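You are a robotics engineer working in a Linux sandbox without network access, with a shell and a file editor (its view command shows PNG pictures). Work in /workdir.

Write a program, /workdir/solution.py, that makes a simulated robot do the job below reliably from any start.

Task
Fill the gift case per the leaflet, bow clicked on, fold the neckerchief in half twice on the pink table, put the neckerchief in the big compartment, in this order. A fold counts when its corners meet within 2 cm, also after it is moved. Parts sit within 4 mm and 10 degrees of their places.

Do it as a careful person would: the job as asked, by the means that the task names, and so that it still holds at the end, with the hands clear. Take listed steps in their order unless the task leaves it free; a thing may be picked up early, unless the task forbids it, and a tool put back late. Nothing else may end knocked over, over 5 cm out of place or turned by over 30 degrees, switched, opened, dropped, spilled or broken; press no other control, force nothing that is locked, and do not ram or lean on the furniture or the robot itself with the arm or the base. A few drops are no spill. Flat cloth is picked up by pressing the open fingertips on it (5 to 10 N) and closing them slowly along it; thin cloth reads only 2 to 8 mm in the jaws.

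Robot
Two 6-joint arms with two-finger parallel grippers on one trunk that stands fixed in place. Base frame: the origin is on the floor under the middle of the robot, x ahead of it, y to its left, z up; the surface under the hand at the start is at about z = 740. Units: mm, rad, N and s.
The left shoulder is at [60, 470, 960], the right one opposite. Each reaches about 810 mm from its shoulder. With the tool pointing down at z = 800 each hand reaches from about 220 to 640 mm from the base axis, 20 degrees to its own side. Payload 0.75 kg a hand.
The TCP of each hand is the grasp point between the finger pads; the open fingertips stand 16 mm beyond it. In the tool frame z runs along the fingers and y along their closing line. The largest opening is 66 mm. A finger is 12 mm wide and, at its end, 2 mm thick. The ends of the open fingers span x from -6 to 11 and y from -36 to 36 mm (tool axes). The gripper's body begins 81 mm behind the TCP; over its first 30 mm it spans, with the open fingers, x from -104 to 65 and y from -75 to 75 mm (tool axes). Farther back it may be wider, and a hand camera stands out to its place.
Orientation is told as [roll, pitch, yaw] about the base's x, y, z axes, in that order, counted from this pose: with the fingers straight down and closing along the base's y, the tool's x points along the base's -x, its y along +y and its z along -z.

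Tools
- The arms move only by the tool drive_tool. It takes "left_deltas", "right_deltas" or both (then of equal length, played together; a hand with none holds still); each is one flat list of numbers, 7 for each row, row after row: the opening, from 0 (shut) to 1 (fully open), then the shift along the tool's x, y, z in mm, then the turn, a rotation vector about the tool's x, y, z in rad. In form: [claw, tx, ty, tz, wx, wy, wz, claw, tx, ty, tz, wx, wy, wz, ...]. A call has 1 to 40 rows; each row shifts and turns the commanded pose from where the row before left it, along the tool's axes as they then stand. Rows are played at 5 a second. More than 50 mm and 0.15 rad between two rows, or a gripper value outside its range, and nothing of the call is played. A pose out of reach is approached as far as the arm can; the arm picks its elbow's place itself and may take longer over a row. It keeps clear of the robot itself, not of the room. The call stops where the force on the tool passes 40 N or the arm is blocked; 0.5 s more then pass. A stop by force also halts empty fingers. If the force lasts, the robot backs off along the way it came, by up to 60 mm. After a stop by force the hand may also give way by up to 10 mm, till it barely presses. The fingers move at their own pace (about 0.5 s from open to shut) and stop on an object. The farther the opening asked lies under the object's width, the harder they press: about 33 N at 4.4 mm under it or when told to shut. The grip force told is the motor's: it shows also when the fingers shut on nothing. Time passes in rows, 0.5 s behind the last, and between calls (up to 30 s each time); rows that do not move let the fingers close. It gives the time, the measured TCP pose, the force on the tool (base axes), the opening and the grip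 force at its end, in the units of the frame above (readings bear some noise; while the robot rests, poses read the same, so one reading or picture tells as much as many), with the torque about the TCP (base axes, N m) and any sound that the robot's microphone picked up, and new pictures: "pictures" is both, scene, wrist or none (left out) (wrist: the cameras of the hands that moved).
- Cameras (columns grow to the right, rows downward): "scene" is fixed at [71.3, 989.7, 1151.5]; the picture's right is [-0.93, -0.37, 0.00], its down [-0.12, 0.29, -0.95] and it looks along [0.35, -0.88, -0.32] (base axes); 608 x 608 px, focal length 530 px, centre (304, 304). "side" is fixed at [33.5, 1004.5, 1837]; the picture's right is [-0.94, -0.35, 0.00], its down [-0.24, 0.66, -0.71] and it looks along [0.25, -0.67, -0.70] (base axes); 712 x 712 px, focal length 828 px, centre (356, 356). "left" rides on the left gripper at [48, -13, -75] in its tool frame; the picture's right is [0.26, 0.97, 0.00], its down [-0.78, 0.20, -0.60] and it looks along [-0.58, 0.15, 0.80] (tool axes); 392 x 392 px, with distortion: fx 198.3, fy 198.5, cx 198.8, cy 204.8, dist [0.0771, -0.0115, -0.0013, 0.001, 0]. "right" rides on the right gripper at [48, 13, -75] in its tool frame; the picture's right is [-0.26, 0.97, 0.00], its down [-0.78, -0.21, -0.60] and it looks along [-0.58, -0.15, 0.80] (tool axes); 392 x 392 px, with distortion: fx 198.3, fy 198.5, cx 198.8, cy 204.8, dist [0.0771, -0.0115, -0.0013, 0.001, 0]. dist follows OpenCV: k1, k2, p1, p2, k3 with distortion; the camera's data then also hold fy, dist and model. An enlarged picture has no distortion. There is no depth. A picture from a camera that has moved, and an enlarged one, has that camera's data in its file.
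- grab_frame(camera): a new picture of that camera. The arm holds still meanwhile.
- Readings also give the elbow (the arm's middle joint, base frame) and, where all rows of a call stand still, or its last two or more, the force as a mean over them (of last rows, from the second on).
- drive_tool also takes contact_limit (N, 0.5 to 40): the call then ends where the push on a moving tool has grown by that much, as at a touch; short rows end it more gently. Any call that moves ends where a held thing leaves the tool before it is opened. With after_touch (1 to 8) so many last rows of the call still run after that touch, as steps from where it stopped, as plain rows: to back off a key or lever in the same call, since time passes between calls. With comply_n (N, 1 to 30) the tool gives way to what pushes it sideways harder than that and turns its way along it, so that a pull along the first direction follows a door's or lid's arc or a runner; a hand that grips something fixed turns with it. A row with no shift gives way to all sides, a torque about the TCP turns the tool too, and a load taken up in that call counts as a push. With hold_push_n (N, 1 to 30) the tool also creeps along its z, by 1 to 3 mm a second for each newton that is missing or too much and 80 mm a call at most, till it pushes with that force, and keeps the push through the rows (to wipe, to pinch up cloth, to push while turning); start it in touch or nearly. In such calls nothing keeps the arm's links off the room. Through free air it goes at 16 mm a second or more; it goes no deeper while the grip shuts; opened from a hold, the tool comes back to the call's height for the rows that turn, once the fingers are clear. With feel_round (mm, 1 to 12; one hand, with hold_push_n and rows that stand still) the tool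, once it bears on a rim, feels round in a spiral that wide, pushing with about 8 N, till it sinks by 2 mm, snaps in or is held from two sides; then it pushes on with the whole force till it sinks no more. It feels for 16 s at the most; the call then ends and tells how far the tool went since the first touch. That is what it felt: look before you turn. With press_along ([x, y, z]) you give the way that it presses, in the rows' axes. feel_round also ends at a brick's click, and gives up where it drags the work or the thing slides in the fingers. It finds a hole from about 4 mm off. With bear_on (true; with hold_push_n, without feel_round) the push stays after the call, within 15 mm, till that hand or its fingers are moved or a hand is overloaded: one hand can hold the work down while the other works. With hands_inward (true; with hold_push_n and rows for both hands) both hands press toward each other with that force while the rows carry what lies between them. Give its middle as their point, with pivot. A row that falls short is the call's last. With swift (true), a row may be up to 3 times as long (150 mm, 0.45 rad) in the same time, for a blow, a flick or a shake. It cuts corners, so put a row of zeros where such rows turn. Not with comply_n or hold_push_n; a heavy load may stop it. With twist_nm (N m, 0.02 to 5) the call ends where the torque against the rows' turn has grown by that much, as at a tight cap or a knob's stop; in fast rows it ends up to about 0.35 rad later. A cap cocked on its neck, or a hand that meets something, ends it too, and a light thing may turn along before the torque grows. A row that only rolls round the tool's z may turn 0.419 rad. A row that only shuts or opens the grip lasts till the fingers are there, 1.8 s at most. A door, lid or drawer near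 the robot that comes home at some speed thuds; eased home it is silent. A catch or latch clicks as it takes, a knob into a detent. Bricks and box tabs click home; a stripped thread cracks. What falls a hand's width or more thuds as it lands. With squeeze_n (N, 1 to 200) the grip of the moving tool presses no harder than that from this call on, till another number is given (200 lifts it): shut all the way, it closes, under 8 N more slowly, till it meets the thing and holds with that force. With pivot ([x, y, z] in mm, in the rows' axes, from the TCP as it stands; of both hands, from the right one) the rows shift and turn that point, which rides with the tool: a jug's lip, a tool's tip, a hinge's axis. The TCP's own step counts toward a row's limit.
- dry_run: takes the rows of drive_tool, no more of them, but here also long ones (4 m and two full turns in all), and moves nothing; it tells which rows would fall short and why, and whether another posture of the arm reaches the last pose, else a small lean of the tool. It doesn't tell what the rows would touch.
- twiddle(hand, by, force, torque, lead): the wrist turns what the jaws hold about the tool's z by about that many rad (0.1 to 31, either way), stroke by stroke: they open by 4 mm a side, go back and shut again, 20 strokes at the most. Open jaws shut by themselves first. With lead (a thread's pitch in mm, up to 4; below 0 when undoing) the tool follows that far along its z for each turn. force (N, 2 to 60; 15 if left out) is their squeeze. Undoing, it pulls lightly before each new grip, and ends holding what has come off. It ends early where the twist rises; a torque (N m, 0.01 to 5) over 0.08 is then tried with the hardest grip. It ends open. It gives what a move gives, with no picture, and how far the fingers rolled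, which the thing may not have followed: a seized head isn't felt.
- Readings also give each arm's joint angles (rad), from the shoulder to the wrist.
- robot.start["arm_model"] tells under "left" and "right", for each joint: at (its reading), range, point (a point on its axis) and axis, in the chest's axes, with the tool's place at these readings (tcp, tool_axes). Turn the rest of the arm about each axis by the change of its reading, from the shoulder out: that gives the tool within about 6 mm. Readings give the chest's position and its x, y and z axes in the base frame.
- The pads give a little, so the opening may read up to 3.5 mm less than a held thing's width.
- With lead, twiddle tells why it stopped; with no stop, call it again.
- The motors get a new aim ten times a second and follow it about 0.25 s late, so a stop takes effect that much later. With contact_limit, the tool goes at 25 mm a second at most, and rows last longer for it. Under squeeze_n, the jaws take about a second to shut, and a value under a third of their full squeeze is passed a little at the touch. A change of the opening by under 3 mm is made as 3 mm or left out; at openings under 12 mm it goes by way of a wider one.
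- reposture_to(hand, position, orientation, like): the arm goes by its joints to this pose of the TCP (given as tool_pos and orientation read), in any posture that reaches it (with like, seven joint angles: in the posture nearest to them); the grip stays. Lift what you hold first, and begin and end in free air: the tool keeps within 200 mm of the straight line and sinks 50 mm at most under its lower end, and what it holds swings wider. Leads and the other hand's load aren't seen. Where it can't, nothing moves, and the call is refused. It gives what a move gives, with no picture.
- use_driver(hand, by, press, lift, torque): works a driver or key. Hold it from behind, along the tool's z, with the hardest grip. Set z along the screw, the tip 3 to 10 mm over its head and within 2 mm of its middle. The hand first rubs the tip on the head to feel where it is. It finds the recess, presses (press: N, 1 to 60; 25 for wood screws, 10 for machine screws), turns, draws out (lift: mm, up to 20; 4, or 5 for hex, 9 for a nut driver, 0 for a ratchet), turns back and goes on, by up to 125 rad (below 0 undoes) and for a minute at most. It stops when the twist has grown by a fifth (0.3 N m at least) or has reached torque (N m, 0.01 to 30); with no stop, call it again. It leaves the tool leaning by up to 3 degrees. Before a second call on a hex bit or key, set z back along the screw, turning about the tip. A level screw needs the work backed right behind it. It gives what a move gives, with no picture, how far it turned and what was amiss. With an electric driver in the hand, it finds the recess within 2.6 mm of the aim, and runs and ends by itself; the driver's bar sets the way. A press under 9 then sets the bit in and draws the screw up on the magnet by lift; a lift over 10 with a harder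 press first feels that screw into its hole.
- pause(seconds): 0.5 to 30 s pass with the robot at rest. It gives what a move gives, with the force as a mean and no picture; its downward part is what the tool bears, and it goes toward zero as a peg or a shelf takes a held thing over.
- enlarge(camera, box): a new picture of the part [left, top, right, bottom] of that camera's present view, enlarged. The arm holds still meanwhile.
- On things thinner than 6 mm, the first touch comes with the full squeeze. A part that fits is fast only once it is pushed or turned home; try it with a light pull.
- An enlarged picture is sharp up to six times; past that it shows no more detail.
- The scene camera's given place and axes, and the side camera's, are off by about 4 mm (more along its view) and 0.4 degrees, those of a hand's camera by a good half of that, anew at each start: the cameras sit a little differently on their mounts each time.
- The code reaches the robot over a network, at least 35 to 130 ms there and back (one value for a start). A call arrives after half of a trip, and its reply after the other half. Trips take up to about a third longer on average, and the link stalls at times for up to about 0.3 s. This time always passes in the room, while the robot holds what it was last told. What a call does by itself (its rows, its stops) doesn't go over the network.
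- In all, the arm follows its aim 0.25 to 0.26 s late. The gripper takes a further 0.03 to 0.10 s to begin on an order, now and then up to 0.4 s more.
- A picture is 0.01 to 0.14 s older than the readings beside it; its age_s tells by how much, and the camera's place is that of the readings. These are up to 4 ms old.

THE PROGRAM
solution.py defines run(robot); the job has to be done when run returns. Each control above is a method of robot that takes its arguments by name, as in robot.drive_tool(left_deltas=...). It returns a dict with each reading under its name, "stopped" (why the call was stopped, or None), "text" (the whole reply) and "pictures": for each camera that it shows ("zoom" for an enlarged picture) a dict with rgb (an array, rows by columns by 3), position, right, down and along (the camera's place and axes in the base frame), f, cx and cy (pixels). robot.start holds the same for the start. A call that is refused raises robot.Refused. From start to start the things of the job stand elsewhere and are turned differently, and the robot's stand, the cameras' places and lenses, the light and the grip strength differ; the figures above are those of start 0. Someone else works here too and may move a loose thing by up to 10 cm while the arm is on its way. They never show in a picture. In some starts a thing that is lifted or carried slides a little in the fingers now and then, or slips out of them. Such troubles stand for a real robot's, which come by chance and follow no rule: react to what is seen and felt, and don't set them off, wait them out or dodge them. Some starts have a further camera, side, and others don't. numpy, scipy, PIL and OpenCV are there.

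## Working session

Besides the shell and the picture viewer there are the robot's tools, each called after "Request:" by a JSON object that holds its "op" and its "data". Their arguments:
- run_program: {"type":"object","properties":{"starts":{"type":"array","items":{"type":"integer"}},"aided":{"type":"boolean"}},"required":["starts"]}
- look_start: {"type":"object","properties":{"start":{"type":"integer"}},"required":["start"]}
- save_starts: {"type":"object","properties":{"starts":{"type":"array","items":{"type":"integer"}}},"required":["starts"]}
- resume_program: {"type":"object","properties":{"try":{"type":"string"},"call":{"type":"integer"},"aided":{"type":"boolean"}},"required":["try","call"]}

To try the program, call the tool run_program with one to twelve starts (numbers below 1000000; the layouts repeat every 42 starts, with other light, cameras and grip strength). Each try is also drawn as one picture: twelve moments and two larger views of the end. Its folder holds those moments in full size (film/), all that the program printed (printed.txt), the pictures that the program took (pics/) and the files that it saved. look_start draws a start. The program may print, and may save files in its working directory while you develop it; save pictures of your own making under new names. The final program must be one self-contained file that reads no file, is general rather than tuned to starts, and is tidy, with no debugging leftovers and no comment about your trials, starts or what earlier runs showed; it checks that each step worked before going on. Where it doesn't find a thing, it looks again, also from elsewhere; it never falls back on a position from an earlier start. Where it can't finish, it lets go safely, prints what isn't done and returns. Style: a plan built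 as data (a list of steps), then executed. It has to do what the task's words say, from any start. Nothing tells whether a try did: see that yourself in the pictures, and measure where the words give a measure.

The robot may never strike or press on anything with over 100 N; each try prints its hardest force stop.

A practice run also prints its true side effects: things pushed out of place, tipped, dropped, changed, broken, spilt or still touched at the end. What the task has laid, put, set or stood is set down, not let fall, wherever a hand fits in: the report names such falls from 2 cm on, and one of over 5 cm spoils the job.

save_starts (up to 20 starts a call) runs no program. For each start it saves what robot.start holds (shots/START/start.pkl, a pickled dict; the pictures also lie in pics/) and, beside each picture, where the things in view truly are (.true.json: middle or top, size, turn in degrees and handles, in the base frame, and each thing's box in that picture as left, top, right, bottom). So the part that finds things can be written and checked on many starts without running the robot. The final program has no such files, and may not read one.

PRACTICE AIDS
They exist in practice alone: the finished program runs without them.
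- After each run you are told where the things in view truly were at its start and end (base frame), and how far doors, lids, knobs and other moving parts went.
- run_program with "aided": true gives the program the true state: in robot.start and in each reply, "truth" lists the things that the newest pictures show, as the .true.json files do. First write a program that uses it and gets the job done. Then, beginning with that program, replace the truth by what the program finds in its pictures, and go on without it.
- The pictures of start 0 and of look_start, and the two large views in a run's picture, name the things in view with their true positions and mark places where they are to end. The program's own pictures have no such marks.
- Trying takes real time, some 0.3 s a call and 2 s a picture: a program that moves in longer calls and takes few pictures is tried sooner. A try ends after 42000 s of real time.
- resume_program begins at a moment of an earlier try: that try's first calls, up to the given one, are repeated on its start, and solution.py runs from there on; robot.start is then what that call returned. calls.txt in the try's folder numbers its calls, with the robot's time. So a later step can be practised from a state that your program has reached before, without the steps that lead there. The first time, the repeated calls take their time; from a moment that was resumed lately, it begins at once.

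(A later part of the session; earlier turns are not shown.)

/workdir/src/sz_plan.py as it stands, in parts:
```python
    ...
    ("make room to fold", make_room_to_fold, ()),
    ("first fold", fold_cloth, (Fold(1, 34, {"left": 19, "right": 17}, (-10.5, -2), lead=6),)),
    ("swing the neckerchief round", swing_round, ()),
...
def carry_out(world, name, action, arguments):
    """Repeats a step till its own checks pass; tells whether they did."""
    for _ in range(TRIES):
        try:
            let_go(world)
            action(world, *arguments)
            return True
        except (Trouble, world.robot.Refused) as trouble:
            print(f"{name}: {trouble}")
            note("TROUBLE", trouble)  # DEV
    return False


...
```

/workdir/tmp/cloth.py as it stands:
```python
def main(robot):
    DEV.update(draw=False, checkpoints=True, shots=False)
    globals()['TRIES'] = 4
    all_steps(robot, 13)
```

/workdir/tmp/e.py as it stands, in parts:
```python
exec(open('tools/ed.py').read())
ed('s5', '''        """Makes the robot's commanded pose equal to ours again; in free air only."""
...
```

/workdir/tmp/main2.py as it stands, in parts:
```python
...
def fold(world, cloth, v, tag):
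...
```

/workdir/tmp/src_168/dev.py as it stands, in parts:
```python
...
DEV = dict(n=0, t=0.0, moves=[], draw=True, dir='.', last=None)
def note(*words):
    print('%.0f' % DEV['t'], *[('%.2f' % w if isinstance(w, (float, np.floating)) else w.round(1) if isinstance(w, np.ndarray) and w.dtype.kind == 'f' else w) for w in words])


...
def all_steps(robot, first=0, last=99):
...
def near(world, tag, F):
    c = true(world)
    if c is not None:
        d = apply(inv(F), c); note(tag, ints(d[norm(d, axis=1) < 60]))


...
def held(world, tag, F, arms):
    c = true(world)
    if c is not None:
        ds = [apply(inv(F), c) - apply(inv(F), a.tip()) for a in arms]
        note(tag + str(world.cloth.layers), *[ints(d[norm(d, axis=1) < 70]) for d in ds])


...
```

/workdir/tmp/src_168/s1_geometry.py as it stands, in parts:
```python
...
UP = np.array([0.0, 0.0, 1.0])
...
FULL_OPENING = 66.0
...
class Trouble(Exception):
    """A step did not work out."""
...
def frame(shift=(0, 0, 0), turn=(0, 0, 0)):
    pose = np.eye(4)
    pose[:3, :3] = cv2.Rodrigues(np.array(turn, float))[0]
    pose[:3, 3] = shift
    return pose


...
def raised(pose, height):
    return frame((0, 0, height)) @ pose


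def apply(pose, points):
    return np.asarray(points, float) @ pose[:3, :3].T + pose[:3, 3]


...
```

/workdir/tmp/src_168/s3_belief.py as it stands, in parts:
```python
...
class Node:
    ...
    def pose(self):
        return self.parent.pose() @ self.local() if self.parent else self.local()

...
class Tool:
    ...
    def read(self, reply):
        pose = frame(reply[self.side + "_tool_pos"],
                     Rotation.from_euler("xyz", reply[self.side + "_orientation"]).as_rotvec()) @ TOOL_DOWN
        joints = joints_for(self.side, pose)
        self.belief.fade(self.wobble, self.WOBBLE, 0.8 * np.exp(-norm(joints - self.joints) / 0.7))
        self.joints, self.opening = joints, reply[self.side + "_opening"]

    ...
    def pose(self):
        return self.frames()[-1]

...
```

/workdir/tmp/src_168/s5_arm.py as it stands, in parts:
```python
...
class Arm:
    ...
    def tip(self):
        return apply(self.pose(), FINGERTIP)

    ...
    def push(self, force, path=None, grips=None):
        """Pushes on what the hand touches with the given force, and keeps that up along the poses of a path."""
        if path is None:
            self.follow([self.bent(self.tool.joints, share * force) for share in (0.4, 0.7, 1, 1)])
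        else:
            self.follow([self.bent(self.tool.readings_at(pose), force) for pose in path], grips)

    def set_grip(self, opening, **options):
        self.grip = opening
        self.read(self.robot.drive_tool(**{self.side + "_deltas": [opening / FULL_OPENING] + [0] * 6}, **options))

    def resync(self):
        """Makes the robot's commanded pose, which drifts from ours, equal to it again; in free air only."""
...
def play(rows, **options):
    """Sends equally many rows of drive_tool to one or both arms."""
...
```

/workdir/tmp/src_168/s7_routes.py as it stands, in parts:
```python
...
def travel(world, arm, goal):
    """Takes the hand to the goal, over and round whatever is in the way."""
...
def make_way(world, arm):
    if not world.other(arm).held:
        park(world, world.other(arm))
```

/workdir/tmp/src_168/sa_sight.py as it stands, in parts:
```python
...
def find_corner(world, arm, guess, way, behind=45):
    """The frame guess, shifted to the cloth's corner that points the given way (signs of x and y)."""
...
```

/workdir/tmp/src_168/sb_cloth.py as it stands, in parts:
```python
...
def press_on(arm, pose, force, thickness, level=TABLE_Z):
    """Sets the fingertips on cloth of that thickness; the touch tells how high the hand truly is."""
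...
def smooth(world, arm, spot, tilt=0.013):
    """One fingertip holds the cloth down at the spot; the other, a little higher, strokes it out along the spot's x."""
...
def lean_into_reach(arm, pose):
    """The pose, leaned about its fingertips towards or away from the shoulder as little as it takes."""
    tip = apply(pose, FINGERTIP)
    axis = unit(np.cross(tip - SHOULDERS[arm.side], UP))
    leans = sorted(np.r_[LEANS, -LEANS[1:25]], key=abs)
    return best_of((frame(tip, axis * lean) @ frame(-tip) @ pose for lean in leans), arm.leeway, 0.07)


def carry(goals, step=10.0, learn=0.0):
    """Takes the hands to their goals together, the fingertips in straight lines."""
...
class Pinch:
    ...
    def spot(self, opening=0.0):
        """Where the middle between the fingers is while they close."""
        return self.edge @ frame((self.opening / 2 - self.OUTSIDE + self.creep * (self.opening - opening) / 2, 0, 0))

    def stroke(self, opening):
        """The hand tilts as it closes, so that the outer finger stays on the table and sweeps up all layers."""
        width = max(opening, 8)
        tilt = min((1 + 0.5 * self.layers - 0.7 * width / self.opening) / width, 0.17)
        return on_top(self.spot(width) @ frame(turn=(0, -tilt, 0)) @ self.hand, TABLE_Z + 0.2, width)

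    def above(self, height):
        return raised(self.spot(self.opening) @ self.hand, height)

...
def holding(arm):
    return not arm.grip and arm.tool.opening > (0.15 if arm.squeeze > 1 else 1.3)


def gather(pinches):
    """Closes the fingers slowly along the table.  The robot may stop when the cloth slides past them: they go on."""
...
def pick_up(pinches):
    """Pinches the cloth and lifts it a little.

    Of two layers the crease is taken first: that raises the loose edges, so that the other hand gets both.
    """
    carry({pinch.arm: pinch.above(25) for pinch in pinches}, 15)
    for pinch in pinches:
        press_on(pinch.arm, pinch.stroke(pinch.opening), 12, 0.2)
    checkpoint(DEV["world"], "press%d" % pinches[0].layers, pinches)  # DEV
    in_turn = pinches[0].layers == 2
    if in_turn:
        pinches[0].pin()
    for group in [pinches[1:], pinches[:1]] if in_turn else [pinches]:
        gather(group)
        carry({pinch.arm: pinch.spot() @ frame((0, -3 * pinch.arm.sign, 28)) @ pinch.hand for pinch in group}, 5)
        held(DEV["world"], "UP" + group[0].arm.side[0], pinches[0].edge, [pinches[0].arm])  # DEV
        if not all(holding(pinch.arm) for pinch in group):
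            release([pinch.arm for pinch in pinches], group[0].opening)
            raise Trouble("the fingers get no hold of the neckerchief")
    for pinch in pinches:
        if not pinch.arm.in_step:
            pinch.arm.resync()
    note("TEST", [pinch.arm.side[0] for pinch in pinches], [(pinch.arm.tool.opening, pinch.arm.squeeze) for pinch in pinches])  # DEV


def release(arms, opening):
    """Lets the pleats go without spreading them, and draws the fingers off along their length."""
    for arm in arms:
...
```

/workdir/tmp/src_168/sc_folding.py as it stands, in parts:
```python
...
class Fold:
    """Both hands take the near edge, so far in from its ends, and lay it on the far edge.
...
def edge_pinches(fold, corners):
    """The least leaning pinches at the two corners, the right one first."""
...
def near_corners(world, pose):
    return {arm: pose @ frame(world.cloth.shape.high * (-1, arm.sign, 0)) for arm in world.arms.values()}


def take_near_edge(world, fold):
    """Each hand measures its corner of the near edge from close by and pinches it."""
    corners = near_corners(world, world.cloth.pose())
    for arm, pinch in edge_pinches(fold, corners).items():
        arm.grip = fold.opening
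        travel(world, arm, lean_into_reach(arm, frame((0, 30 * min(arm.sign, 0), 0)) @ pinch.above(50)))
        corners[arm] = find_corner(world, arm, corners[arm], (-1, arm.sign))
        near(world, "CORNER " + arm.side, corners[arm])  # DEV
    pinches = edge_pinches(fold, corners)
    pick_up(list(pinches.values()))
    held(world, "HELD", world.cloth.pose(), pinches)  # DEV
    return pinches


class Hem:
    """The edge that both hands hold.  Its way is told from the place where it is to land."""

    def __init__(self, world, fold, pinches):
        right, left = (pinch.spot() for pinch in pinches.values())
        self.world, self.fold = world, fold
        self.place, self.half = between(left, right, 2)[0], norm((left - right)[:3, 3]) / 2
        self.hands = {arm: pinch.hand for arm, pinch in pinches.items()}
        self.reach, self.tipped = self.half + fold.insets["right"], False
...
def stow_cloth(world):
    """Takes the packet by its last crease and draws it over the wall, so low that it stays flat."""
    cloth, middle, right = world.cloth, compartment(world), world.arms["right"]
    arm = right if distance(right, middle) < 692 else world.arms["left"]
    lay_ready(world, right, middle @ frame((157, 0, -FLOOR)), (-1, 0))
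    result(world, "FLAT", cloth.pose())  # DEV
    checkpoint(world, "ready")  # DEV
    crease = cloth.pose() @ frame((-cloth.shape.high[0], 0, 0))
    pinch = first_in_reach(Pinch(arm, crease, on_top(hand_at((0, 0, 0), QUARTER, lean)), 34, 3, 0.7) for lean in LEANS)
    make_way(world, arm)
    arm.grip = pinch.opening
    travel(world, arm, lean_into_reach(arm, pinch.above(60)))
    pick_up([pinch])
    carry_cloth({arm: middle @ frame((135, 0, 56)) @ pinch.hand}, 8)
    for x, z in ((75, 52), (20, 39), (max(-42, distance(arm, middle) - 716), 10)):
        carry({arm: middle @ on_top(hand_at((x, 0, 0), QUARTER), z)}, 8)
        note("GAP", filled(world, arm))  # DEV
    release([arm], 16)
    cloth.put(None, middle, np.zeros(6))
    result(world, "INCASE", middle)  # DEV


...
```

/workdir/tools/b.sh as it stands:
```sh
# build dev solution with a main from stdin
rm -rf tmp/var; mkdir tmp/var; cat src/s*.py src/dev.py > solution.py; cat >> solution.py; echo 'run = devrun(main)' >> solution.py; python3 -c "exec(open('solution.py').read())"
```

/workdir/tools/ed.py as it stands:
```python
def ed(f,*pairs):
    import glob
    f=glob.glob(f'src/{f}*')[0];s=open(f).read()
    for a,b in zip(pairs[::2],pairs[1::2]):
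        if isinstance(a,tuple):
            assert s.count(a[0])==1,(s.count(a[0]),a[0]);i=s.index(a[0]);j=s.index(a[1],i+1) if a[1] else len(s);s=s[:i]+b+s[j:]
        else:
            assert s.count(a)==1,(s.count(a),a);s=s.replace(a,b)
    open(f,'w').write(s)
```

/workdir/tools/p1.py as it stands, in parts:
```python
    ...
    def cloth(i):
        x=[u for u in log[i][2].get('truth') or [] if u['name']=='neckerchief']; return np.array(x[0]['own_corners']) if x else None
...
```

View /workdir/tmp/m.png

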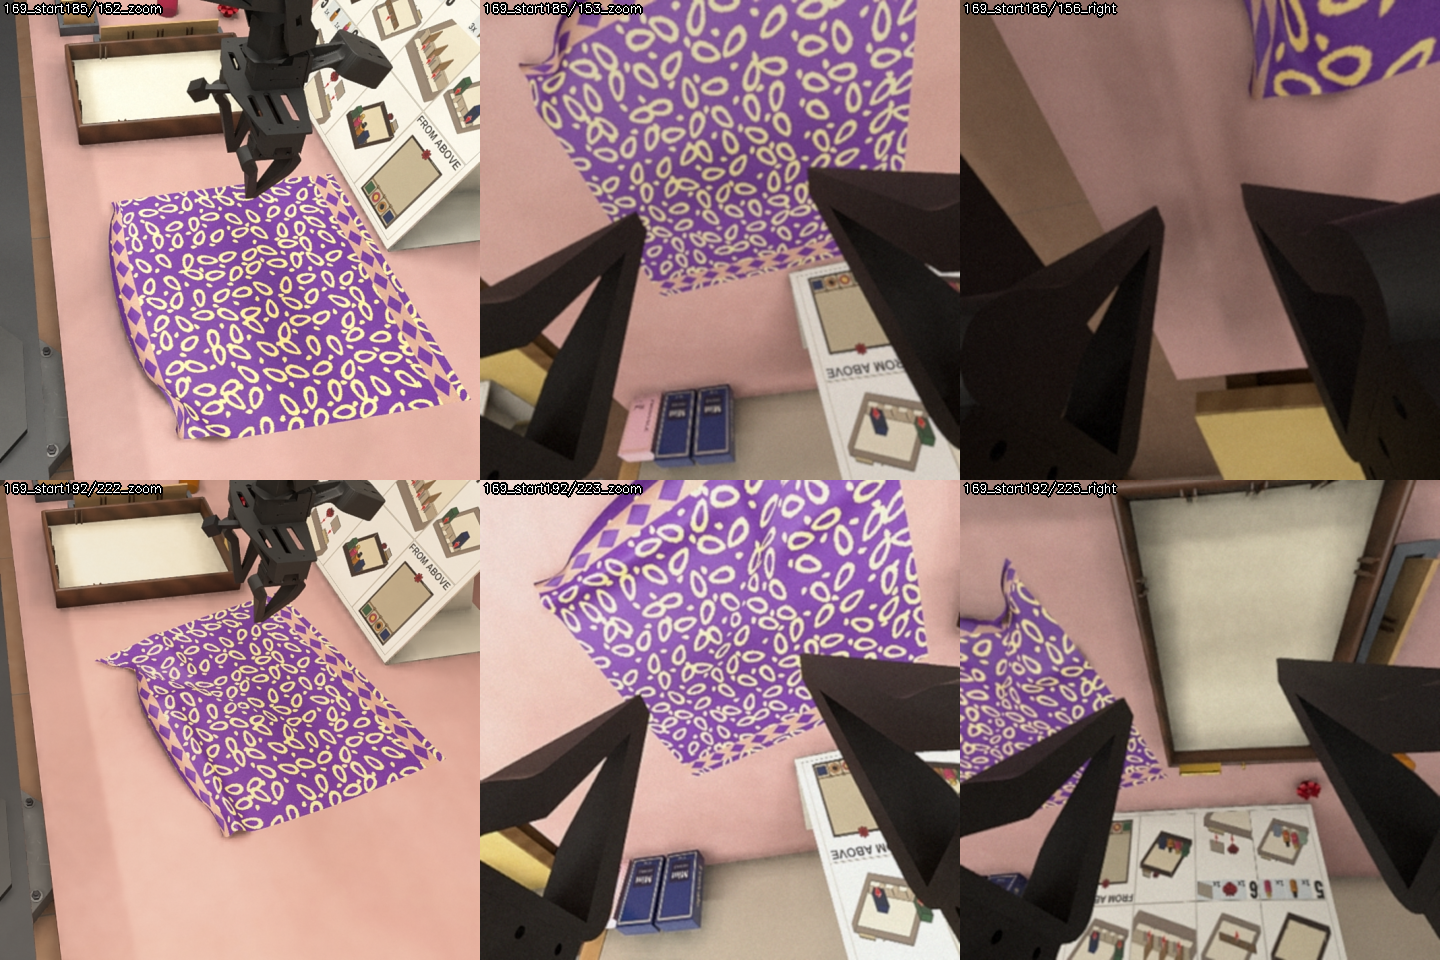

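```bash
cd /workdir && grep -n "def all_steps" -A16 src/dev.py; cat > tmp/hold.py <<'EOF'
class Done(Exception): pass
def pick_up(pinches):
    carry({pinch.arm: pinch.above(25) for pinch in pinches}, 15)
    for pinch in pinches:
        press_on(pinch.arm, pinch.stroke(pinch.opening), 12, 0.2)
    gather(pinches)
    base = [p.edge for p in pinches]; arms = [p.arm for p in pinches]
    for d in (0, -2, -4, -6, -8, -10, -12, -6, 0, 2, 4, 6, 8, 10, 12):
        for a in arms: a.grip = 10
        play({a: [[10 / FULL_OPENING] + [0] * 6] * 2 for a in arms})
        carry({p.arm: raised(p.stroke(10), 2.5) for p in pinches})
        for p, b in zip(pinches, base):
            p.edge = b @ frame((0, -p.arm.sign * d, 0))
        carry({p.arm: raised(p.stroke(10), 2.5) for p in pinches}, 2)
        for p in pinches:
            p.arm.push(-p.force * UP, [p.stroke(10)] * 2)
        gather(pinches)
        note('HOLD', d, [(a.tool.opening, a.squeeze) for a in arms], [round(float(apply(inv(b), p.arm.tip())[1] * -p.arm.sign), 1) for p, b in zip(pinches, base)])
        held(DEV["world"], "AT", pinches[0].edge, arms)
    raise Done
def main(robot):
    DEV.update(draw=False, checkpoints=False, shots=False)
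    with contextlib.suppress(Done):
        all_steps(robot, 13)
EOF
sh tools/b.sh < tmp/hold.py
```

```text
101:def all_steps(robot, first=0, last=99):
102-    world = DEV['world'] = World(robot)
103-    for name, f, a in PLAN[:2] + PLAN[max(first, 2):last]:
104-        note('STEP', name)
105-        checkpoint(world, 'step%d' % [id(s[2]) if s[2] else s[0] for s in PLAN].index(id(a) if a else name))
106-        if not carry_out(world, name, f, a):
107-            return note('FAILED', name)
108-
109-
110-def variant():
111-    for k in range(99):
112-        try:
113-            os.mkdir('/workdir/tmp/var/%d' % k)
114-            note('VARIANT', k)
115-            return k
116-        except FileExistsError:
117-            pass
```

Request:
{"op": "run_program", "data": {"starts": [185,192], "aided": true}}

```text
start 185: the program ran to its end; ended at 340 s after 223 calls; force stops 1, the hardest at 54 N; side effects: none; picture: runs/170_start185/film.png
truly, at the start (base frame, mm): long divider middle [415.0, 202.0, 765.0], turned 0.0 degrees; short divider middle [285.0, 333.0, 765.0], turned -90.0 degrees; short divider middle [285.0, 297.0, 765.0], turned -90.0 degrees; short divider middle [285.0, 261.0, 765.0], turned -90.0 degrees; greeting card middle [285.0, 369.0, 767.0], turned 0.0 degrees; soap box middle [437.0, 489.0, 779.0], turned 96.0 degrees; rose water bottle middle [450.0, 307.0, 785.0], turned -84.0 degrees; amber oil bottle middle [458.0, 409.0, 785.0], turned 64.0 degrees; incense box middle [650.0, 324.0, 779.0], turned 66.0 degrees; red bow middle [556.0, 283.0, 752.0], turned -3.0 degrees; neckerchief middle [465.0, -291.0, 740.0], its own corners [[280.0, -138.0, 740.0], [313.0, -476.0, 740.0], [651.0, -443.0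, 740.0], [618.0, -106.0, 743.0]], 100% lying open; pink table top [580.0, -70.0, 740.0], turned -90.0 degrees; big compartment top [447.0, 45.0, 746.0], turned -90.0 degrees; gift case middle [415.0, 45.0, 765.0], turned -90.0 degrees; gift case leaflet middle [695.0, -72.0, 873.0], turned -89.0 degrees
truly, at the end (base frame, mm): long divider middle [415.0, 202.0, 765.0], turned 0.0 degrees; short divider middle [285.0, 333.0, 765.0], turned -90.0 degrees; short divider middle [285.0, 297.0, 765.0], turned -90.0 degrees; short divider middle [285.0, 261.0, 765.0], turned -90.0 degrees; greeting card middle [285.0, 369.0, 767.0], turned 0.0 degrees; soap box middle [437.0, 489.0, 779.0], turned 96.0 degrees; rose water bottle middle [450.0, 307.0, 785.0], turned -84.0 degrees; amber oil bottle middle [458.0, 409.0, 785.0], turned 64.0 degrees; incense box middle [650.0, 324.0, 779.0], turned 66.0 degrees; red bow middle [556.0, 283.0, 752.0], turned -3.0 degrees; neckerchief middle [432.0, -318.0, 741.0], its own corners [[286.0, -158.0, 750.0], [332.0, -479.0, 755.0], [604.0, -482.0, 740.0], [591.0, -143.0, 740.0]], 93% lying open; pink table top [580.0, -70.0, 740.0], turned -90.0 degrees; big compartment top [426.0, 66.0, 746.0], turned -90.0 degrees

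start 192: the program ran to its end; ended at 286 s after 201 calls; force stops 0; side effects: wg scarf is still touched; picture: runs/170_start192/film.png
truly, at the start (base frame, mm): long divider middle [415.0, 202.0, 765.0], turned 0.0 degrees; short divider middle [285.0, 333.0, 765.0], turned -90.0 degrees; short divider middle [285.0, 297.0, 765.0], turned -90.0 degrees; short divider middle [285.0, 261.0, 765.0], turned -90.0 degrees; greeting card middle [285.0, 369.0, 767.0], turned 0.0 degrees; soap box middle [395.0, 351.0, 779.0], turned 15.0 degrees; rose water bottle middle [413.0, 474.0, 785.0], turned -83.0 degrees; amber oil bottle middle [534.0, 253.0, 785.0], turned -98.0 degrees; incense box middle [346.0, 426.0, 779.0], turned 64.0 degrees; red bow middle [621.0, 177.0, 752.0], turned -45.0 degrees; neckerchief middle [447.0, -300.0, 740.0], its own corners [[230.0, -196.0, 740.0], [343.0, -517.0, 740.0], [664.0, -404.0, 740.0], [551.0, -83.0, 740.0]], 100% lying open; pink table top [580.0, -70.0, 740.0], turned -90.0 degrees; big compartment top [447.0, 45.0, 746.0], turned -90.0 degrees; gift case middle [415.0, 45.0, 765.0], turned -90.0 degrees
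truly, at the end (base frame, mm): long divider middle [415.0, 202.0, 765.0], turned 0.0 degrees; short divider middle [285.0, 333.0, 765.0], turned -90.0 degrees; short divider middle [285.0, 297.0, 765.0], turned -90.0 degrees; short divider middle [285.0, 261.0, 765.0], turned -90.0 degrees; greeting card middle [285.0, 369.0, 767.0], turned 0.0 degrees; soap box middle [395.0, 351.0, 779.0], turned 15.0 degrees; rose water bottle middle [413.0, 474.0, 785.0], turned -83.0 degrees; amber oil bottle middle [534.0, 253.0, 785.0], turned -98.0 degrees; incense box middle [346.0, 426.0, 779.0], turned 64.0 degrees; red bow middle [621.0, 177.0, 752.0], turned -45.0 degrees; neckerchief middle [430.0, -342.0, 741.0], its own corners [[280.0, -184.0, 740.0], [364.0, -485.0, 763.0], [591.0, -511.0, 740.0], [587.0, -171.0, 740.0]], 85% lying open; pink table top [580.0, -70.0, 740.0], turned -90.0 degrees; big compartment top [428.0, 65.0, 746.0], turned -90.0 degrees; gift case middle [397.0, 65.0, 765.0], turned -90.0 degrees
```

```bash
cd /workdir; for s in 185 192; do grep -h "HOLD\| AT\|STOP\|TROUBLE" runs/170_start$s/out.txt | cut -d' ' -f2- | cut -c1-110 | tr '\n' ' ' | sed 's/HOLD/\nHOLD/g' | head -18; echo; grep -m1 SHUT runs/170_start$s/out.txt; done
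```

```text
HOLD 0 [(1.6, 16.8), (0.0, 23.0)] [0.1, 1.9] AT1 [[-4,-14,8]] [[3,10,-3]] 
HOLD -2 [(1.6, 17.0), (1.3, 17.3)] [-1.6, 1.4] AT1 [[-4,-12,9]] [[-2,9,0]] 
HOLD -4 [(1.6, 16.9), (1.6, 16.7)] [-3.3, -0.8] AT1 [[-4,-12,11]] [[-2,5,2]] 
HOLD -6 [(1.6, 16.7), (1.6, 17.4)] [-4.6, -3.2] AT1 [[-3,-11,10]] [[-2,3,2]] 
HOLD -8 [(1.6, 16.8), (1.6, 16.8)] [-8.0, -6.9] AT1 [[-4,-9,12]] [[-2,0,2]] 
HOLD -10 [(1.6, 16.9), (1.6, 17.3)] [-9.2, -9.8] AT1 [[-4,-7,14]] [[-2,-5,1]] STOP ['stopped in row 3 (right hand): the force on the tool passed its limit at 54 N (the readings are from af TROUBLE the arm was stopped TROUBLE a corner of the neckerchief is not to be seen TROUBLE a corner of the neckerchief is not to be seen TROUBLE a corner of the neckerchief is not to be seen TROUBLE a corner of the neckerchief is not to be seen TROUBLE a corner of the neckerchief is not to be seen TROUBLE a corner of the neckerchief is not to be seen TROUBLE a corner of the neckerchief is not to be seen 
139 SHUT [(1.6, 13.3), (1.3, 13.2)]

HOLD 0 [(1.7, 15.8), (0.0, 20.2)] [-1.1, 1.1] AT1 [[-4,-12,7]] [[-3,12,-3]] 
HOLD -2 [(1.7, 15.1), (0.0, 0.5)] [-1.1, -2.1] AT1 [[-5,-11,9]] [[-3,7,-3]] 
HOLD -4 [(1.7, 15.9), (0.0, 20.4)] [-5.5, -4.1] AT1 [[-5,-7,12]] [[-5,7,-3]] 
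HOLD -6 [(1.7, 15.6), (0.0, 0.0)] [-7.2, -6.2] AT1 [[-5,-5,12]] [[-3,4,-3]] 
HOLD -8 [(1.7, 15.4), (0.0, 20.5)] [-10.4, -9.6] AT1 [[-5,-1,14]] [[-8,-4,-2]] 
HOLD -10 [(1.7, 15.3), (0.0, 20.4)] [-11.5, -9.4] AT1 [[-5,-1,17]] [[-9,-8,-2]] 
HOLD -12 [(1.7, 16.1), (0.0, 20.6)] [-13.0, -12.4] AT1 [[-5,-3,19]] [[-12,-14,-2]] 
HOLD -6 [(1.7, 15.8), (0.0, 20.4)] [-7.6, -9.0] AT1 [[-6,-6,22]] [[-11,-14,-2]] 
HOLD 0 [(1.7, 15.5), (0.0, 20.8)] [-2.8, -2.5] AT1 [[-6,-15,21]] [[-15,-10,-2]] 
HOLD 2 [(1.7, 15.3), (0.0, 20.1)] [-2.2, 2.1] AT1 [[-6,-19,20]] [[-16,-8,-2]] 
HOLD 4 [(1.7, 15.6), (0.0, 20.7)] [-0.7, 1.8] AT1 [[-6,-21,21]] [[-18,-10,-2]] 
HOLD 6 [(1.7, 15.6), (0.0, 20.3)] [3.0, 4.6] AT1 [[-6,-24,23]] [[-18,-10,-2]] 
HOLD 8 [(1.7, 16.0), (0.0, 20.7)] [6.1, 8.5] AT1 [[-4,-29,24]] [[-24,-7,-2]] 
HOLD 10 [(1.7, 15.9), (0.0, 20.2)] [8.6, 9.3] AT1 [[-10,-34,23]] [[-21,-9,-2]] 
HOLD 12 [(1.7, 15.8), (0.0, 20.4)] [10.2, 9.1] AT1 [[-11,-37,22]] [[-25,-11,-2]] 
133 SHUT [(1.7, 26.4), (1.1, 26.3)]
```

```bash
cd /workdir && cat > tmp/hold.py <<'EOF'
class Done(Exception): pass
def take_near_edge(world, fold):
    arm = world.arms['left']; make_way(world, arm)
    corner = home = near_corners(world, world.cloth.pose())[arm]
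    tests = [(13, 34), (16, 34), (19, 34), (23, 34), (16, 30), (19, 30), (16, 39), (19, 39), (11, 34), (13, 39)]
    order = np.random.default_rng(int(world.robot.start['left_tool_pos'][0] * 10)).permutation(len(tests))
    for k in order:
        inset, opening = tests[k]
        f = Fold(1, opening, {'left': inset}, (0, 0))
        pinch = edge_pinches(f, {arm: corner})[arm]
        arm.grip = opening
        travel(world, arm, lean_into_reach(arm, pinch.above(50)))
        if not arm.in_step: arm.resync()
        corner = find_corner(world, arm, corner, (-1, 1))
        near(world, "CORNER", corner)
        pinch = edge_pinches(f, {arm: corner})[arm]
        carry({arm: pinch.above(25)}, 15)
        press_on(arm, pinch.stroke(opening), 12, 0.2)
        gather([pinch]); a = (arm.tool.opening, int(arm.squeeze))
        carry({arm: pinch.spot() @ frame((0, -3, 20)) @ pinch.hand}, 5)
        note('HOLD', inset, opening, a, (arm.tool.opening, int(arm.squeeze)))
        held(world, "AT", pinch.edge, [arm])
        back = frame((home - corner)[:3, 3]) @ pinch.spot() @ frame((-9, 0, 4)) @ pinch.hand
        if holding(arm):
            carry({arm: back}, 5)
        arm.set_grip(20)
        carry({arm: arm.pose() @ frame((0, 0, -25))}, 5)
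    raise Done
def main(robot):
    DEV.update(draw=False, checkpoints=False, shots=False)
    globals()['TRIES'] = 1
    with contextlib.suppress(Done):
        all_steps(robot, 13)
EOF
sh tools/b.sh < tmp/hold.py
```

```text
(no output)
```

Request:
{"op": "run_program", "data": {"starts": [185,192,190,193], "aided": true}}

```text
start 185: the program ran to its end; ended at 319 s after 221 calls; force stops 0; side effects: none; picture: runs/171_start185/film.png
truly, at the start (base frame, mm): long divider middle [415.0, 202.0, 765.0], turned 0.0 degrees; short divider middle [285.0, 333.0, 765.0], turned -90.0 degrees; short divider middle [285.0, 297.0, 765.0], turned -90.0 degrees; short divider middle [285.0, 261.0, 765.0], turned -90.0 degrees; greeting card middle [285.0, 369.0, 767.0], turned 0.0 degrees; soap box middle [437.0, 489.0, 779.0], turned 96.0 degrees; rose water bottle middle [450.0, 307.0, 785.0], turned -84.0 degrees; amber oil bottle middle [458.0, 409.0, 785.0], turned 64.0 degrees; incense box middle [650.0, 324.0, 779.0], turned 66.0 degrees; red bow middle [556.0, 283.0, 752.0], turned -3.0 degrees; neckerchief middle [465.0, -291.0, 740.0], its own corners [[280.0, -138.0, 740.0], [313.0, -476.0, 740.0], [651.0, -443.0, 740.0], [618.0, -106.0, 743.0]], 100% lying open; pink table top [580.0, -70.0, 740.0], turned -90.0 degrees; big compartment top [447.0, 45.0, 746.0], turned -90.0 degrees; gift case middle [415.0, 45.0, 765.0], turned -90.0 degrees; gift case leaflet middle [695.0, -72.0, 873.0], turned -89.0 degrees
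truly, at the end (base frame, mm): long divider middle [415.0, 202.0, 765.0], turned 0.0 degrees; short divider middle [285.0, 333.0, 765.0], turned -90.0 degrees; short divider middle [285.0, 297.0, 765.0], turned -90.0 degrees; short divider middle [285.0, 261.0, 765.0], turned -90.0 degrees; greeting card middle [285.0, 369.0, 767.0], turned 0.0 degrees; soap box middle [437.0, 489.0, 779.0], turned 96.0 degrees; rose water bottle middle [450.0, 307.0, 785.0], turned -84.0 degrees; amber oil bottle middle [458.0, 409.0, 785.0], turned 64.0 degrees; incense box middle [650.0, 324.0, 779.0], turned 66.0 degrees; red bow middle [556.0, 283.0, 752.0], turned -3.0 degrees; neckerchief middle [326.0, -264.0, 745.0], its own corners [[208.0, -179.0, 758.0], [291.0, -485.0, 740.0], [552.0, -273.0, 740.0], [293.0, -80.0, 745.0]], 75% lying open; pink table top [580.0, -70.0, 740.0], turned -90.0 degrees; big compartment top [426.0, 66.0, 746.0], turned -90.0 degrees; gift case middle [394.0, 66.0, 765.0], turned -90.0 degrees; gift case leaflet middle [695.0, -72.0, 873.0], turned -89.0 degrees

start 192: the program ran to its end; ended at 327 s after 219 calls; force stops 0; side effects: none; picture: runs/171_start192/film.png
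truly, at the start (base frame, mm): long divider middle [415.0, 202.0, 765.0], turned 0.0 degrees; short divider middle [285.0, 333.0, 765.0], turned -90.0 degrees; short divider middle [285.0, 297.0, 765.0], turned -90.0 degrees; short divider middle [285.0, 261.0, 765.0], turned -90.0 degrees; greeting card middle [285.0, 369.0, 767.0], turned 0.0 degrees; soap box middle [395.0, 351.0, 779.0], turned 15.0 degrees; rose water bottle middle [413.0, 474.0, 785.0], turned -83.0 degrees; amber oil bottle middle [534.0, 253.0, 785.0], turned -98.0 degrees; incense box middle [346.0, 426.0, 779.0], turned 64.0 degrees; red bow middle [621.0, 177.0, 752.0], turned -45.0 degrees; neckerchief middle [447.0, -300.0, 740.0], its own corners [[230.0, -196.0, 740.0], [343.0, -517.0, 740.0], [664.0, -404.0, 740.0], [551.0, -83.0, 740.0]], 100% lying open; pink table top [580.0, -70.0, 740.0], turned -90.0 degrees; big compartment top [447.0, 45.0, 746.0], turned -90.0 degrees; gift case middle [415.0, 45.0, 765.0], turned -90.0 degrees
truly, at the end (base frame, mm): long divider middle [415.0, 202.0, 765.0], turned 0.0 degrees; short divider middle [285.0, 333.0, 765.0], turned -90.0 degrees; short divider middle [285.0, 297.0, 765.0], turned -90.0 degrees; short divider middle [285.0, 261.0, 765.0], turned -90.0 degrees; greeting card middle [285.0, 369.0, 767.0], turned 0.0 degrees; soap box middle [395.0, 351.0, 779.0], turned 15.0 degrees; rose water bottle middle [413.0, 474.0, 785.0], turned -83.0 degrees; amber oil bottle middle [534.0, 253.0, 785.0], turned -98.0 degrees; incense box middle [346.0, 426.0, 779.0], turned 64.0 degrees; red bow middle [621.0, 177.0, 752.0], turned -45.0 degrees; neckerchief middle [353.0, -228.0, 746.0], its own corners [[240.0, -146.0,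 745.0], [338.0, -441.0, 740.0], [578.0, -207.0, 740.0], [287.0, -80.0, 761.0]], 70% lying open; pink table top [580.0, -70.0, 740.0], turned -90.0 degrees; big compartment top [427.0, 66.0, 746.0], turned -90.0 degrees; gift case middle [396.0, 66.0, 765.0], turned -90.0 degrees

start 190: the program ran to its end; ended at 314 s after 208 calls; force stops 0; side effects: none; picture: runs/171_start190/film.png
truly, at the start (base frame, mm): long divider middle [415.0, 202.0, 765.0], turned 0.0 degrees; short divider middle [285.0, 333.0, 765.0], turned -90.0 degrees; short divider middle [285.0, 297.0, 765.0], turned -90.0 degrees; short divider middle [285.0, 261.0, 765.0], turned -90.0 degrees; greeting card middle [285.0, 369.0, 767.0], turned 0.0 degrees; soap box middle [602.0, 103.0, 779.0], turned 173.0 degrees; rose water bottle middle [471.0, 330.0, 785.0], turned -171.0 degrees; amber oil bottle middle [723.0, 257.0, 785.0], turned 48.0 degrees; incense box middle [383.0, 275.0, 779.0], turned -15.0 degrees; red bow middle [586.0, 363.0, 752.0], turned -71.0 degrees; neckerchief middle [386.0, -344.0, 740.0], its own corners [[219.0, -171.0, 740.0], [213.0, -511.0, 740.0], [553.0, -517.0, 740.0], [559.0, -177.0, 740.0]], 100% lying open; pink table top [580.0, -70.0, 740.0], turned -90.0 degrees; big compartment top [447.0, 45.0, 746.0], turned -90.0 degrees; gift case middle [415.0, 45.0, 765.0], turned -90.0 degrees
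truly, at the end (base frame, mm): long divider middle [415.0, 202.0, 765.0], turned 0.0 degrees; short divider middle [285.0, 333.0, 765.0], turned -90.0 degrees; short divider middle [285.0, 297.0, 765.0], turned -90.0 degrees; short divider middle [285.0, 261.0, 765.0], turned -90.0 degrees; greeting card middle [285.0, 369.0, 767.0], turned 0.0 degrees; soap box middle [602.0, 103.0, 779.0], turned 173.0 degrees; rose water bottle middle [471.0, 330.0, 785.0], turned -171.0 degrees; amber oil bottle middle [723.0, 257.0, 785.0], turned 48.0 degrees; incense box middle [383.0, 275.0, 779.0], turned -15.0 degrees; red bow middle [586.0, 363.0, 752.0], turned -71.0 degrees; neckerchief middle [354.0, -241.0, 745.0], its own corners [[240.0, -171.0, 752.0], [363.0, -447.0, 740.0], [570.0, -186.0, 742.0], [305.0, -147.0, 740.0]], 64% lying open; pink table top [580.0, -70.0, 740.0], turned -90.0 degrees; big compartment top [427.0, 63.0, 746.0], turned -90.0 degrees; gift case middle [396.0, 63.0, 765.0], turned -90.0 degrees

start 193: the program ran to its end; ended at 309 s after 206 calls; force stops 0; side effects: none; picture: runs/171_start193/film.png
truly, at the start (base frame, mm): long divider middle [415.0, 202.0, 765.0], turned 0.0 degrees; short divider middle [285.0, 333.0, 765.0], turned -90.0 degrees; short divider middle [285.0, 297.0, 765.0], turned -90.0 degrees; short divider middle [285.0, 261.0, 765.0], turned -90.0 degrees; greeting card middle [285.0, 369.0, 767.0], turned 0.0 degrees; soap box middle [406.0, 509.0, 779.0], turned -132.0 degrees; rose water bottle middle [467.0, 264.0, 785.0], turned 103.0 degrees; amber oil bottle middle [514.0, 431.0, 785.0], turned 120.0 degrees; incense box middle [260.0, 414.0, 779.0], turned 17.0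 degrees; red bow middle [434.0, 408.0, 752.0], turned 46.0 degrees; neckerchief middle [414.0, -252.0, 740.0], its own corners [[250.0, -76.0, 740.0], [238.0, -416.0, 740.0], [578.0, -428.0, 740.0], [590.0, -88.0, 740.0]], 100% lying open; pink table top [580.0, -70.0, 740.0], turned -90.0 degrees; big compartment top [447.0, 45.0, 746.0], turned -90.0 degrees; gift case middle [415.0, 45.0, 765.0], turned -90.0 degrees; gift case leaflet middle [717.0, 114.0, 873.0], turned -94.0 degrees
truly, at the end (base frame, mm): long divider middle [415.0, 202.0, 765.0], turned 0.0 degrees; short divider middle [285.0, 333.0, 765.0], turned -90.0 degrees; short divider middle [285.0, 297.0, 765.0], turned -90.0 degrees; short divider middle [285.0, 261.0, 765.0], turned -90.0 degrees; greeting card middle [285.0, 369.0, 767.0], turned 0.0 degrees; soap box middle [406.0, 509.0, 779.0], turned -132.0 degrees; rose water bottle middle [467.0, 264.0, 785.0], turned 103.0 degrees; amber oil bottle middle [514.0, 431.0, 785.0], turned 120.0 degrees; incense box middle [260.0, 414.0, 779.0], turned 17.0 degrees; red bow middle [434.0, 408.0, 752.0], turned 46.0 degrees; neckerchief middle [324.0, -251.0, 746.0], its own corners [[205.0, -183.0, 750.0], [305.0, -464.0, 740.0], [548.0, -234.0, 740.0], [270.0, -122.0, 740.0]], 70% lying open; pink table top [580.0, -70.0, 740.0], turned -90.0 degrees; big compartment top [427.0, 65.0, 746.0], turned -90.0 degrees; gift case middle [395.0, 66.0, 765.0], turned -90.0 degrees
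```

```bash
cd /workdir; for s in 185 192 190 193; do grep -h "CORNER\|HOLD\| AT1\|TROUBLE" runs/171_start$s/out.txt | cut -d' ' -f2- | cut -c1-80 | tr '\n' ' ' | sed 's/CORNER/\n/g; s/HOLD//g; s/AT1//g' ; echo; done
```

```text
 [[-1,-2,0]]  11 34 (1.5, 17) (1.3, 16)  [[-1,5,1]] 
 [[3,-5,4]]  16 30 (1.6, 16) (1.6, 16)  [[-2,9,4]] 
 [[6,-8,12]]  23 34 (1.8, 17) (1.8, 16)  [[-1,16,1]] 
 [[-1,-17,11]]  19 30 (1.6, 16) (1.6, 16)  [[-1,5,11]] 
 [[-1,-16,13]]  16 34 (1.6, 16) (1.6, 15)  [[-2,-3,14]] 
 [[-5,-28,16]]  16 39 (1.6, 17) (1.6, 16)  [[-19,-6,5]] 
 [[-14,-40,17]]  19 39 (1.6, 16) (1.6, 17)  [[-23,-18,7]] 
 []  19 34 (1.3, 17) (1.3, 17)  [[-54,-28,-7]] 
 [[29,15,0]]  13 39 (0.0, 6) (0.0, 7)  [[-9,32,-31]] 
 []  13 34 (0.0, 0) (0.0, 0)  [[23,60,-16]] 

 [[-1,-1,0]]  19 39 (0.0, 20) (0.0, 20)  [[1,24,-36]] 
 [[25,-3,1]]  19 34 (1.7, 15) (1.7, 15)  [[19,9,6]] 
 [[22,-10,5]]  16 30 (1.7, 15) (1.7, 16)  [[20,6,3]] 
 [[21,-9,10]]  13 34 (1.7, 15) (1.7, 16)  [[19,0,9]] 
 [[21,-20,21]]  13 39 (1.7, 15) (1.7, 15)  [[19,-9,21]] 
 [[17,-25,22]]  11 34 (1.7, 15) (1.7, 15)  [[12,-19,18]] 
 [[5,-36,16]]  19 30 (0.0, 20) (0.0, 21)  [[-24,-11,-5]] 
 [[-8,-48,17]]  16 39 (0.0, 20) (0.0, 20)  [[-41,-17,-8]] 
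 [[27,-6,15]]  23 34 (2.0, 15) (2.0, 15)  [[16,21,-2]] 
 [[18,-44,8]]  16 34 (1.7, 15) (1.7, 16)  [[-29,-16,-11]] 

 [[3,-1,0]]  16 30 (1.3, 17) (1.3, 17)  [[2,9,6]] 
 [[6,-10,5]]  16 34 (1.7, 16) (1.7, 16)  [[3,5,1]] 
 [[6,-18,11]]  11 34 (1.9, 17) (1.7, 16)  [[2,-6,10]] 
 [[5,-15,14]]  23 34 (1.9, 17) (1.9, 16)  [[3,3,13]] 
 [[14,-31,11]]  16 39 (1.9, 17) (1.9, 17)  [[0,-16,12]] 
 [[5,-47,15]]  13 34 (0.0, 0) (0.0, 0)  [[-40,-20,-13]] 
 []  19 30 (0.0, 24) (0.0, 25)  [[-51,-39,-9]] 
 []  13 39 (0.0, 4) (0.0, 4)  [] 
 []  19 34 (1.7, 17) (1.7, 16)  [[25,21,-22]] 
 [[-47,-20,12],[26,1,2]]  19 39 (1.9, 16) (1.9, 16)  [[5,13,-5]] 

 [[0,-1,0]]  13 34 (1.3, 17) (1.3, 17)  [[-1,7,4]] 
 [[10,-13,5]]  19 39 (1.9, 16) (1.6, 16)  [[-1,7,3]] 
 [[6,-22,8]]  11 34 (1.6, 17) (1.6, 17)  [[-2,-16,2]] 
 [[0,-29,7]]  23 34 (1.9, 17) (1.9, 16)  [[0,-10,3]] 
 [[-2,-35,7]]  19 30 (1.9, 17) (1.9, 16)  [[-3,-15,5]] 
 [[-4,-38,10]]  16 39 (1.6, 16) (1.6, 16)  [[-16,-19,3]] 
 [[-8,-33,10]]  19 34 (1.6, 14) (1.6, 14)  [[-8,-18,9]] 
 []  16 30 (0.0, 22) (0.0, 22)  [] 
 []  13 39 (0.0, 4) (0.0, 4)  [] 
 [[46,8,0]]  16 34 (1.0, 32) (1.0, 33)  [[7,23,-15]] 
```

```bash
cd /workdir && python3 - <<'EOF'
exec(open('tools/ed.py').read())
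ed('sz', '{"left": 19, "right": 17}, (-10.5, -2), lead=6', '{"left": 12, "right": 17}, (-10.5, -2), lead=8')
ed('sc', ('''def take_near_edge(world, fold):''', '''    pinches = edge_pinches(fold, corners)
    pick_up'''), '''def take_near_edge(world, fold):
    """Each hand measures its corner of the near edge from close by and pinches it."""
    corners = near_corners(world, world.cloth.pose())
    for arm in edge_pinches(fold, corners):
        arm.grip = fold.opening
        for height, behind in [(110, 90)] * world.cloth.rumpled + [(50, 45)]:
            lookout = frame((0, 30 * min(arm.sign, 0), 0)) @ edge_pinches(fold, corners)[arm].above(height)
            travel(world, arm, lean_into_reach(arm, lookout))
            corners[arm] = find_corner(world, arm, corners[arm], (-1, arm.sign), behind)
            near(world, "CORNER " + arm.side, corners[arm])  # DEV
    world.cloth.rumpled = True
''')
EOF
grep -n "layers" src/s6_world.py src/s3_belief.py src/s8_parts.py; grep -n "self.cloth" src/*.py
```

```text
src/s8_parts.py:166:            world.cloth, node.layers = node, 1
src/s6_world.py:29:        self.case, self.cloth, self.racks, self.parts, self.things = None, None, [], [], []
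```

```bash
cd /workdir && python3 - <<'EOF'
exec(open('tools/ed.py').read())
ed('sc', ('''def take_near_edge(world, fold):''', '''class Hem:'''), '''def measure_corners(world, fold, heights):
    """Each hand measures its corner of the near edge, from ever closer by."""
    corners = near_corners(world, world.cloth.pose())
    for arm, height in itertools.product(edge_pinches(fold, corners), heights):
        lookout = frame((0, 30 * min(arm.sign, 0), 0)) @ edge_pinches(fold, corners)[arm].above(height)
        arm.grip = fold.opening
        travel(world, arm, lean_into_reach(arm, lookout))
        corners[arm] = find_corner(world, arm, corners[arm], (-1, arm.sign), 0.9 * height)
        near(world, "CORNER " + arm.side, corners[arm])  # DEV
    return corners


def smooth_near_edge(world):
    """Strokes out the pleat that a pinch has left."""
    x, y, _ = world.cloth.shape.high
    for along in (0, 16 - y, y - 16):
        smooth(world, world.arms["right"], world.cloth.pose() @ frame((62 - x, along, 0), (0, 0, np.pi)))


def take_near_edge(world, fold):
    for heights in ((50,), (110, 50), (110, 50)):
        pinches = edge_pinches(fold, measure_corners(world, fold, heights))
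        if pick_up(list(pinches.values())):
            held(world, "HELD", world.cloth.pose(), pinches)  # DEV
            return pinches
        note("RETRY pinch")  # DEV
        smooth_near_edge(world)
    raise Trouble("the fingers get no hold of the neckerchief")


''', '''    pick_up([pinch])
''', '''    if not pick_up([pinch]):
        raise Trouble("the fingers get no hold of the neckerchief")
''')
ed('sb', '''"""Pinches the cloth and lifts it a little.
''', '''"""Pinches the cloth and lifts it a little; tells whether it is held.
''', '''            raise Trouble("the fingers get no hold of the neckerchief")
''', '''            return False
''', '''for pinch in pinches])  # DEV


def release''', '''for pinch in pinches])  # DEV
    return True


def release''')
EOF
sh tools/b.sh < tmp/cloth.py
```

```text
(no output)
```

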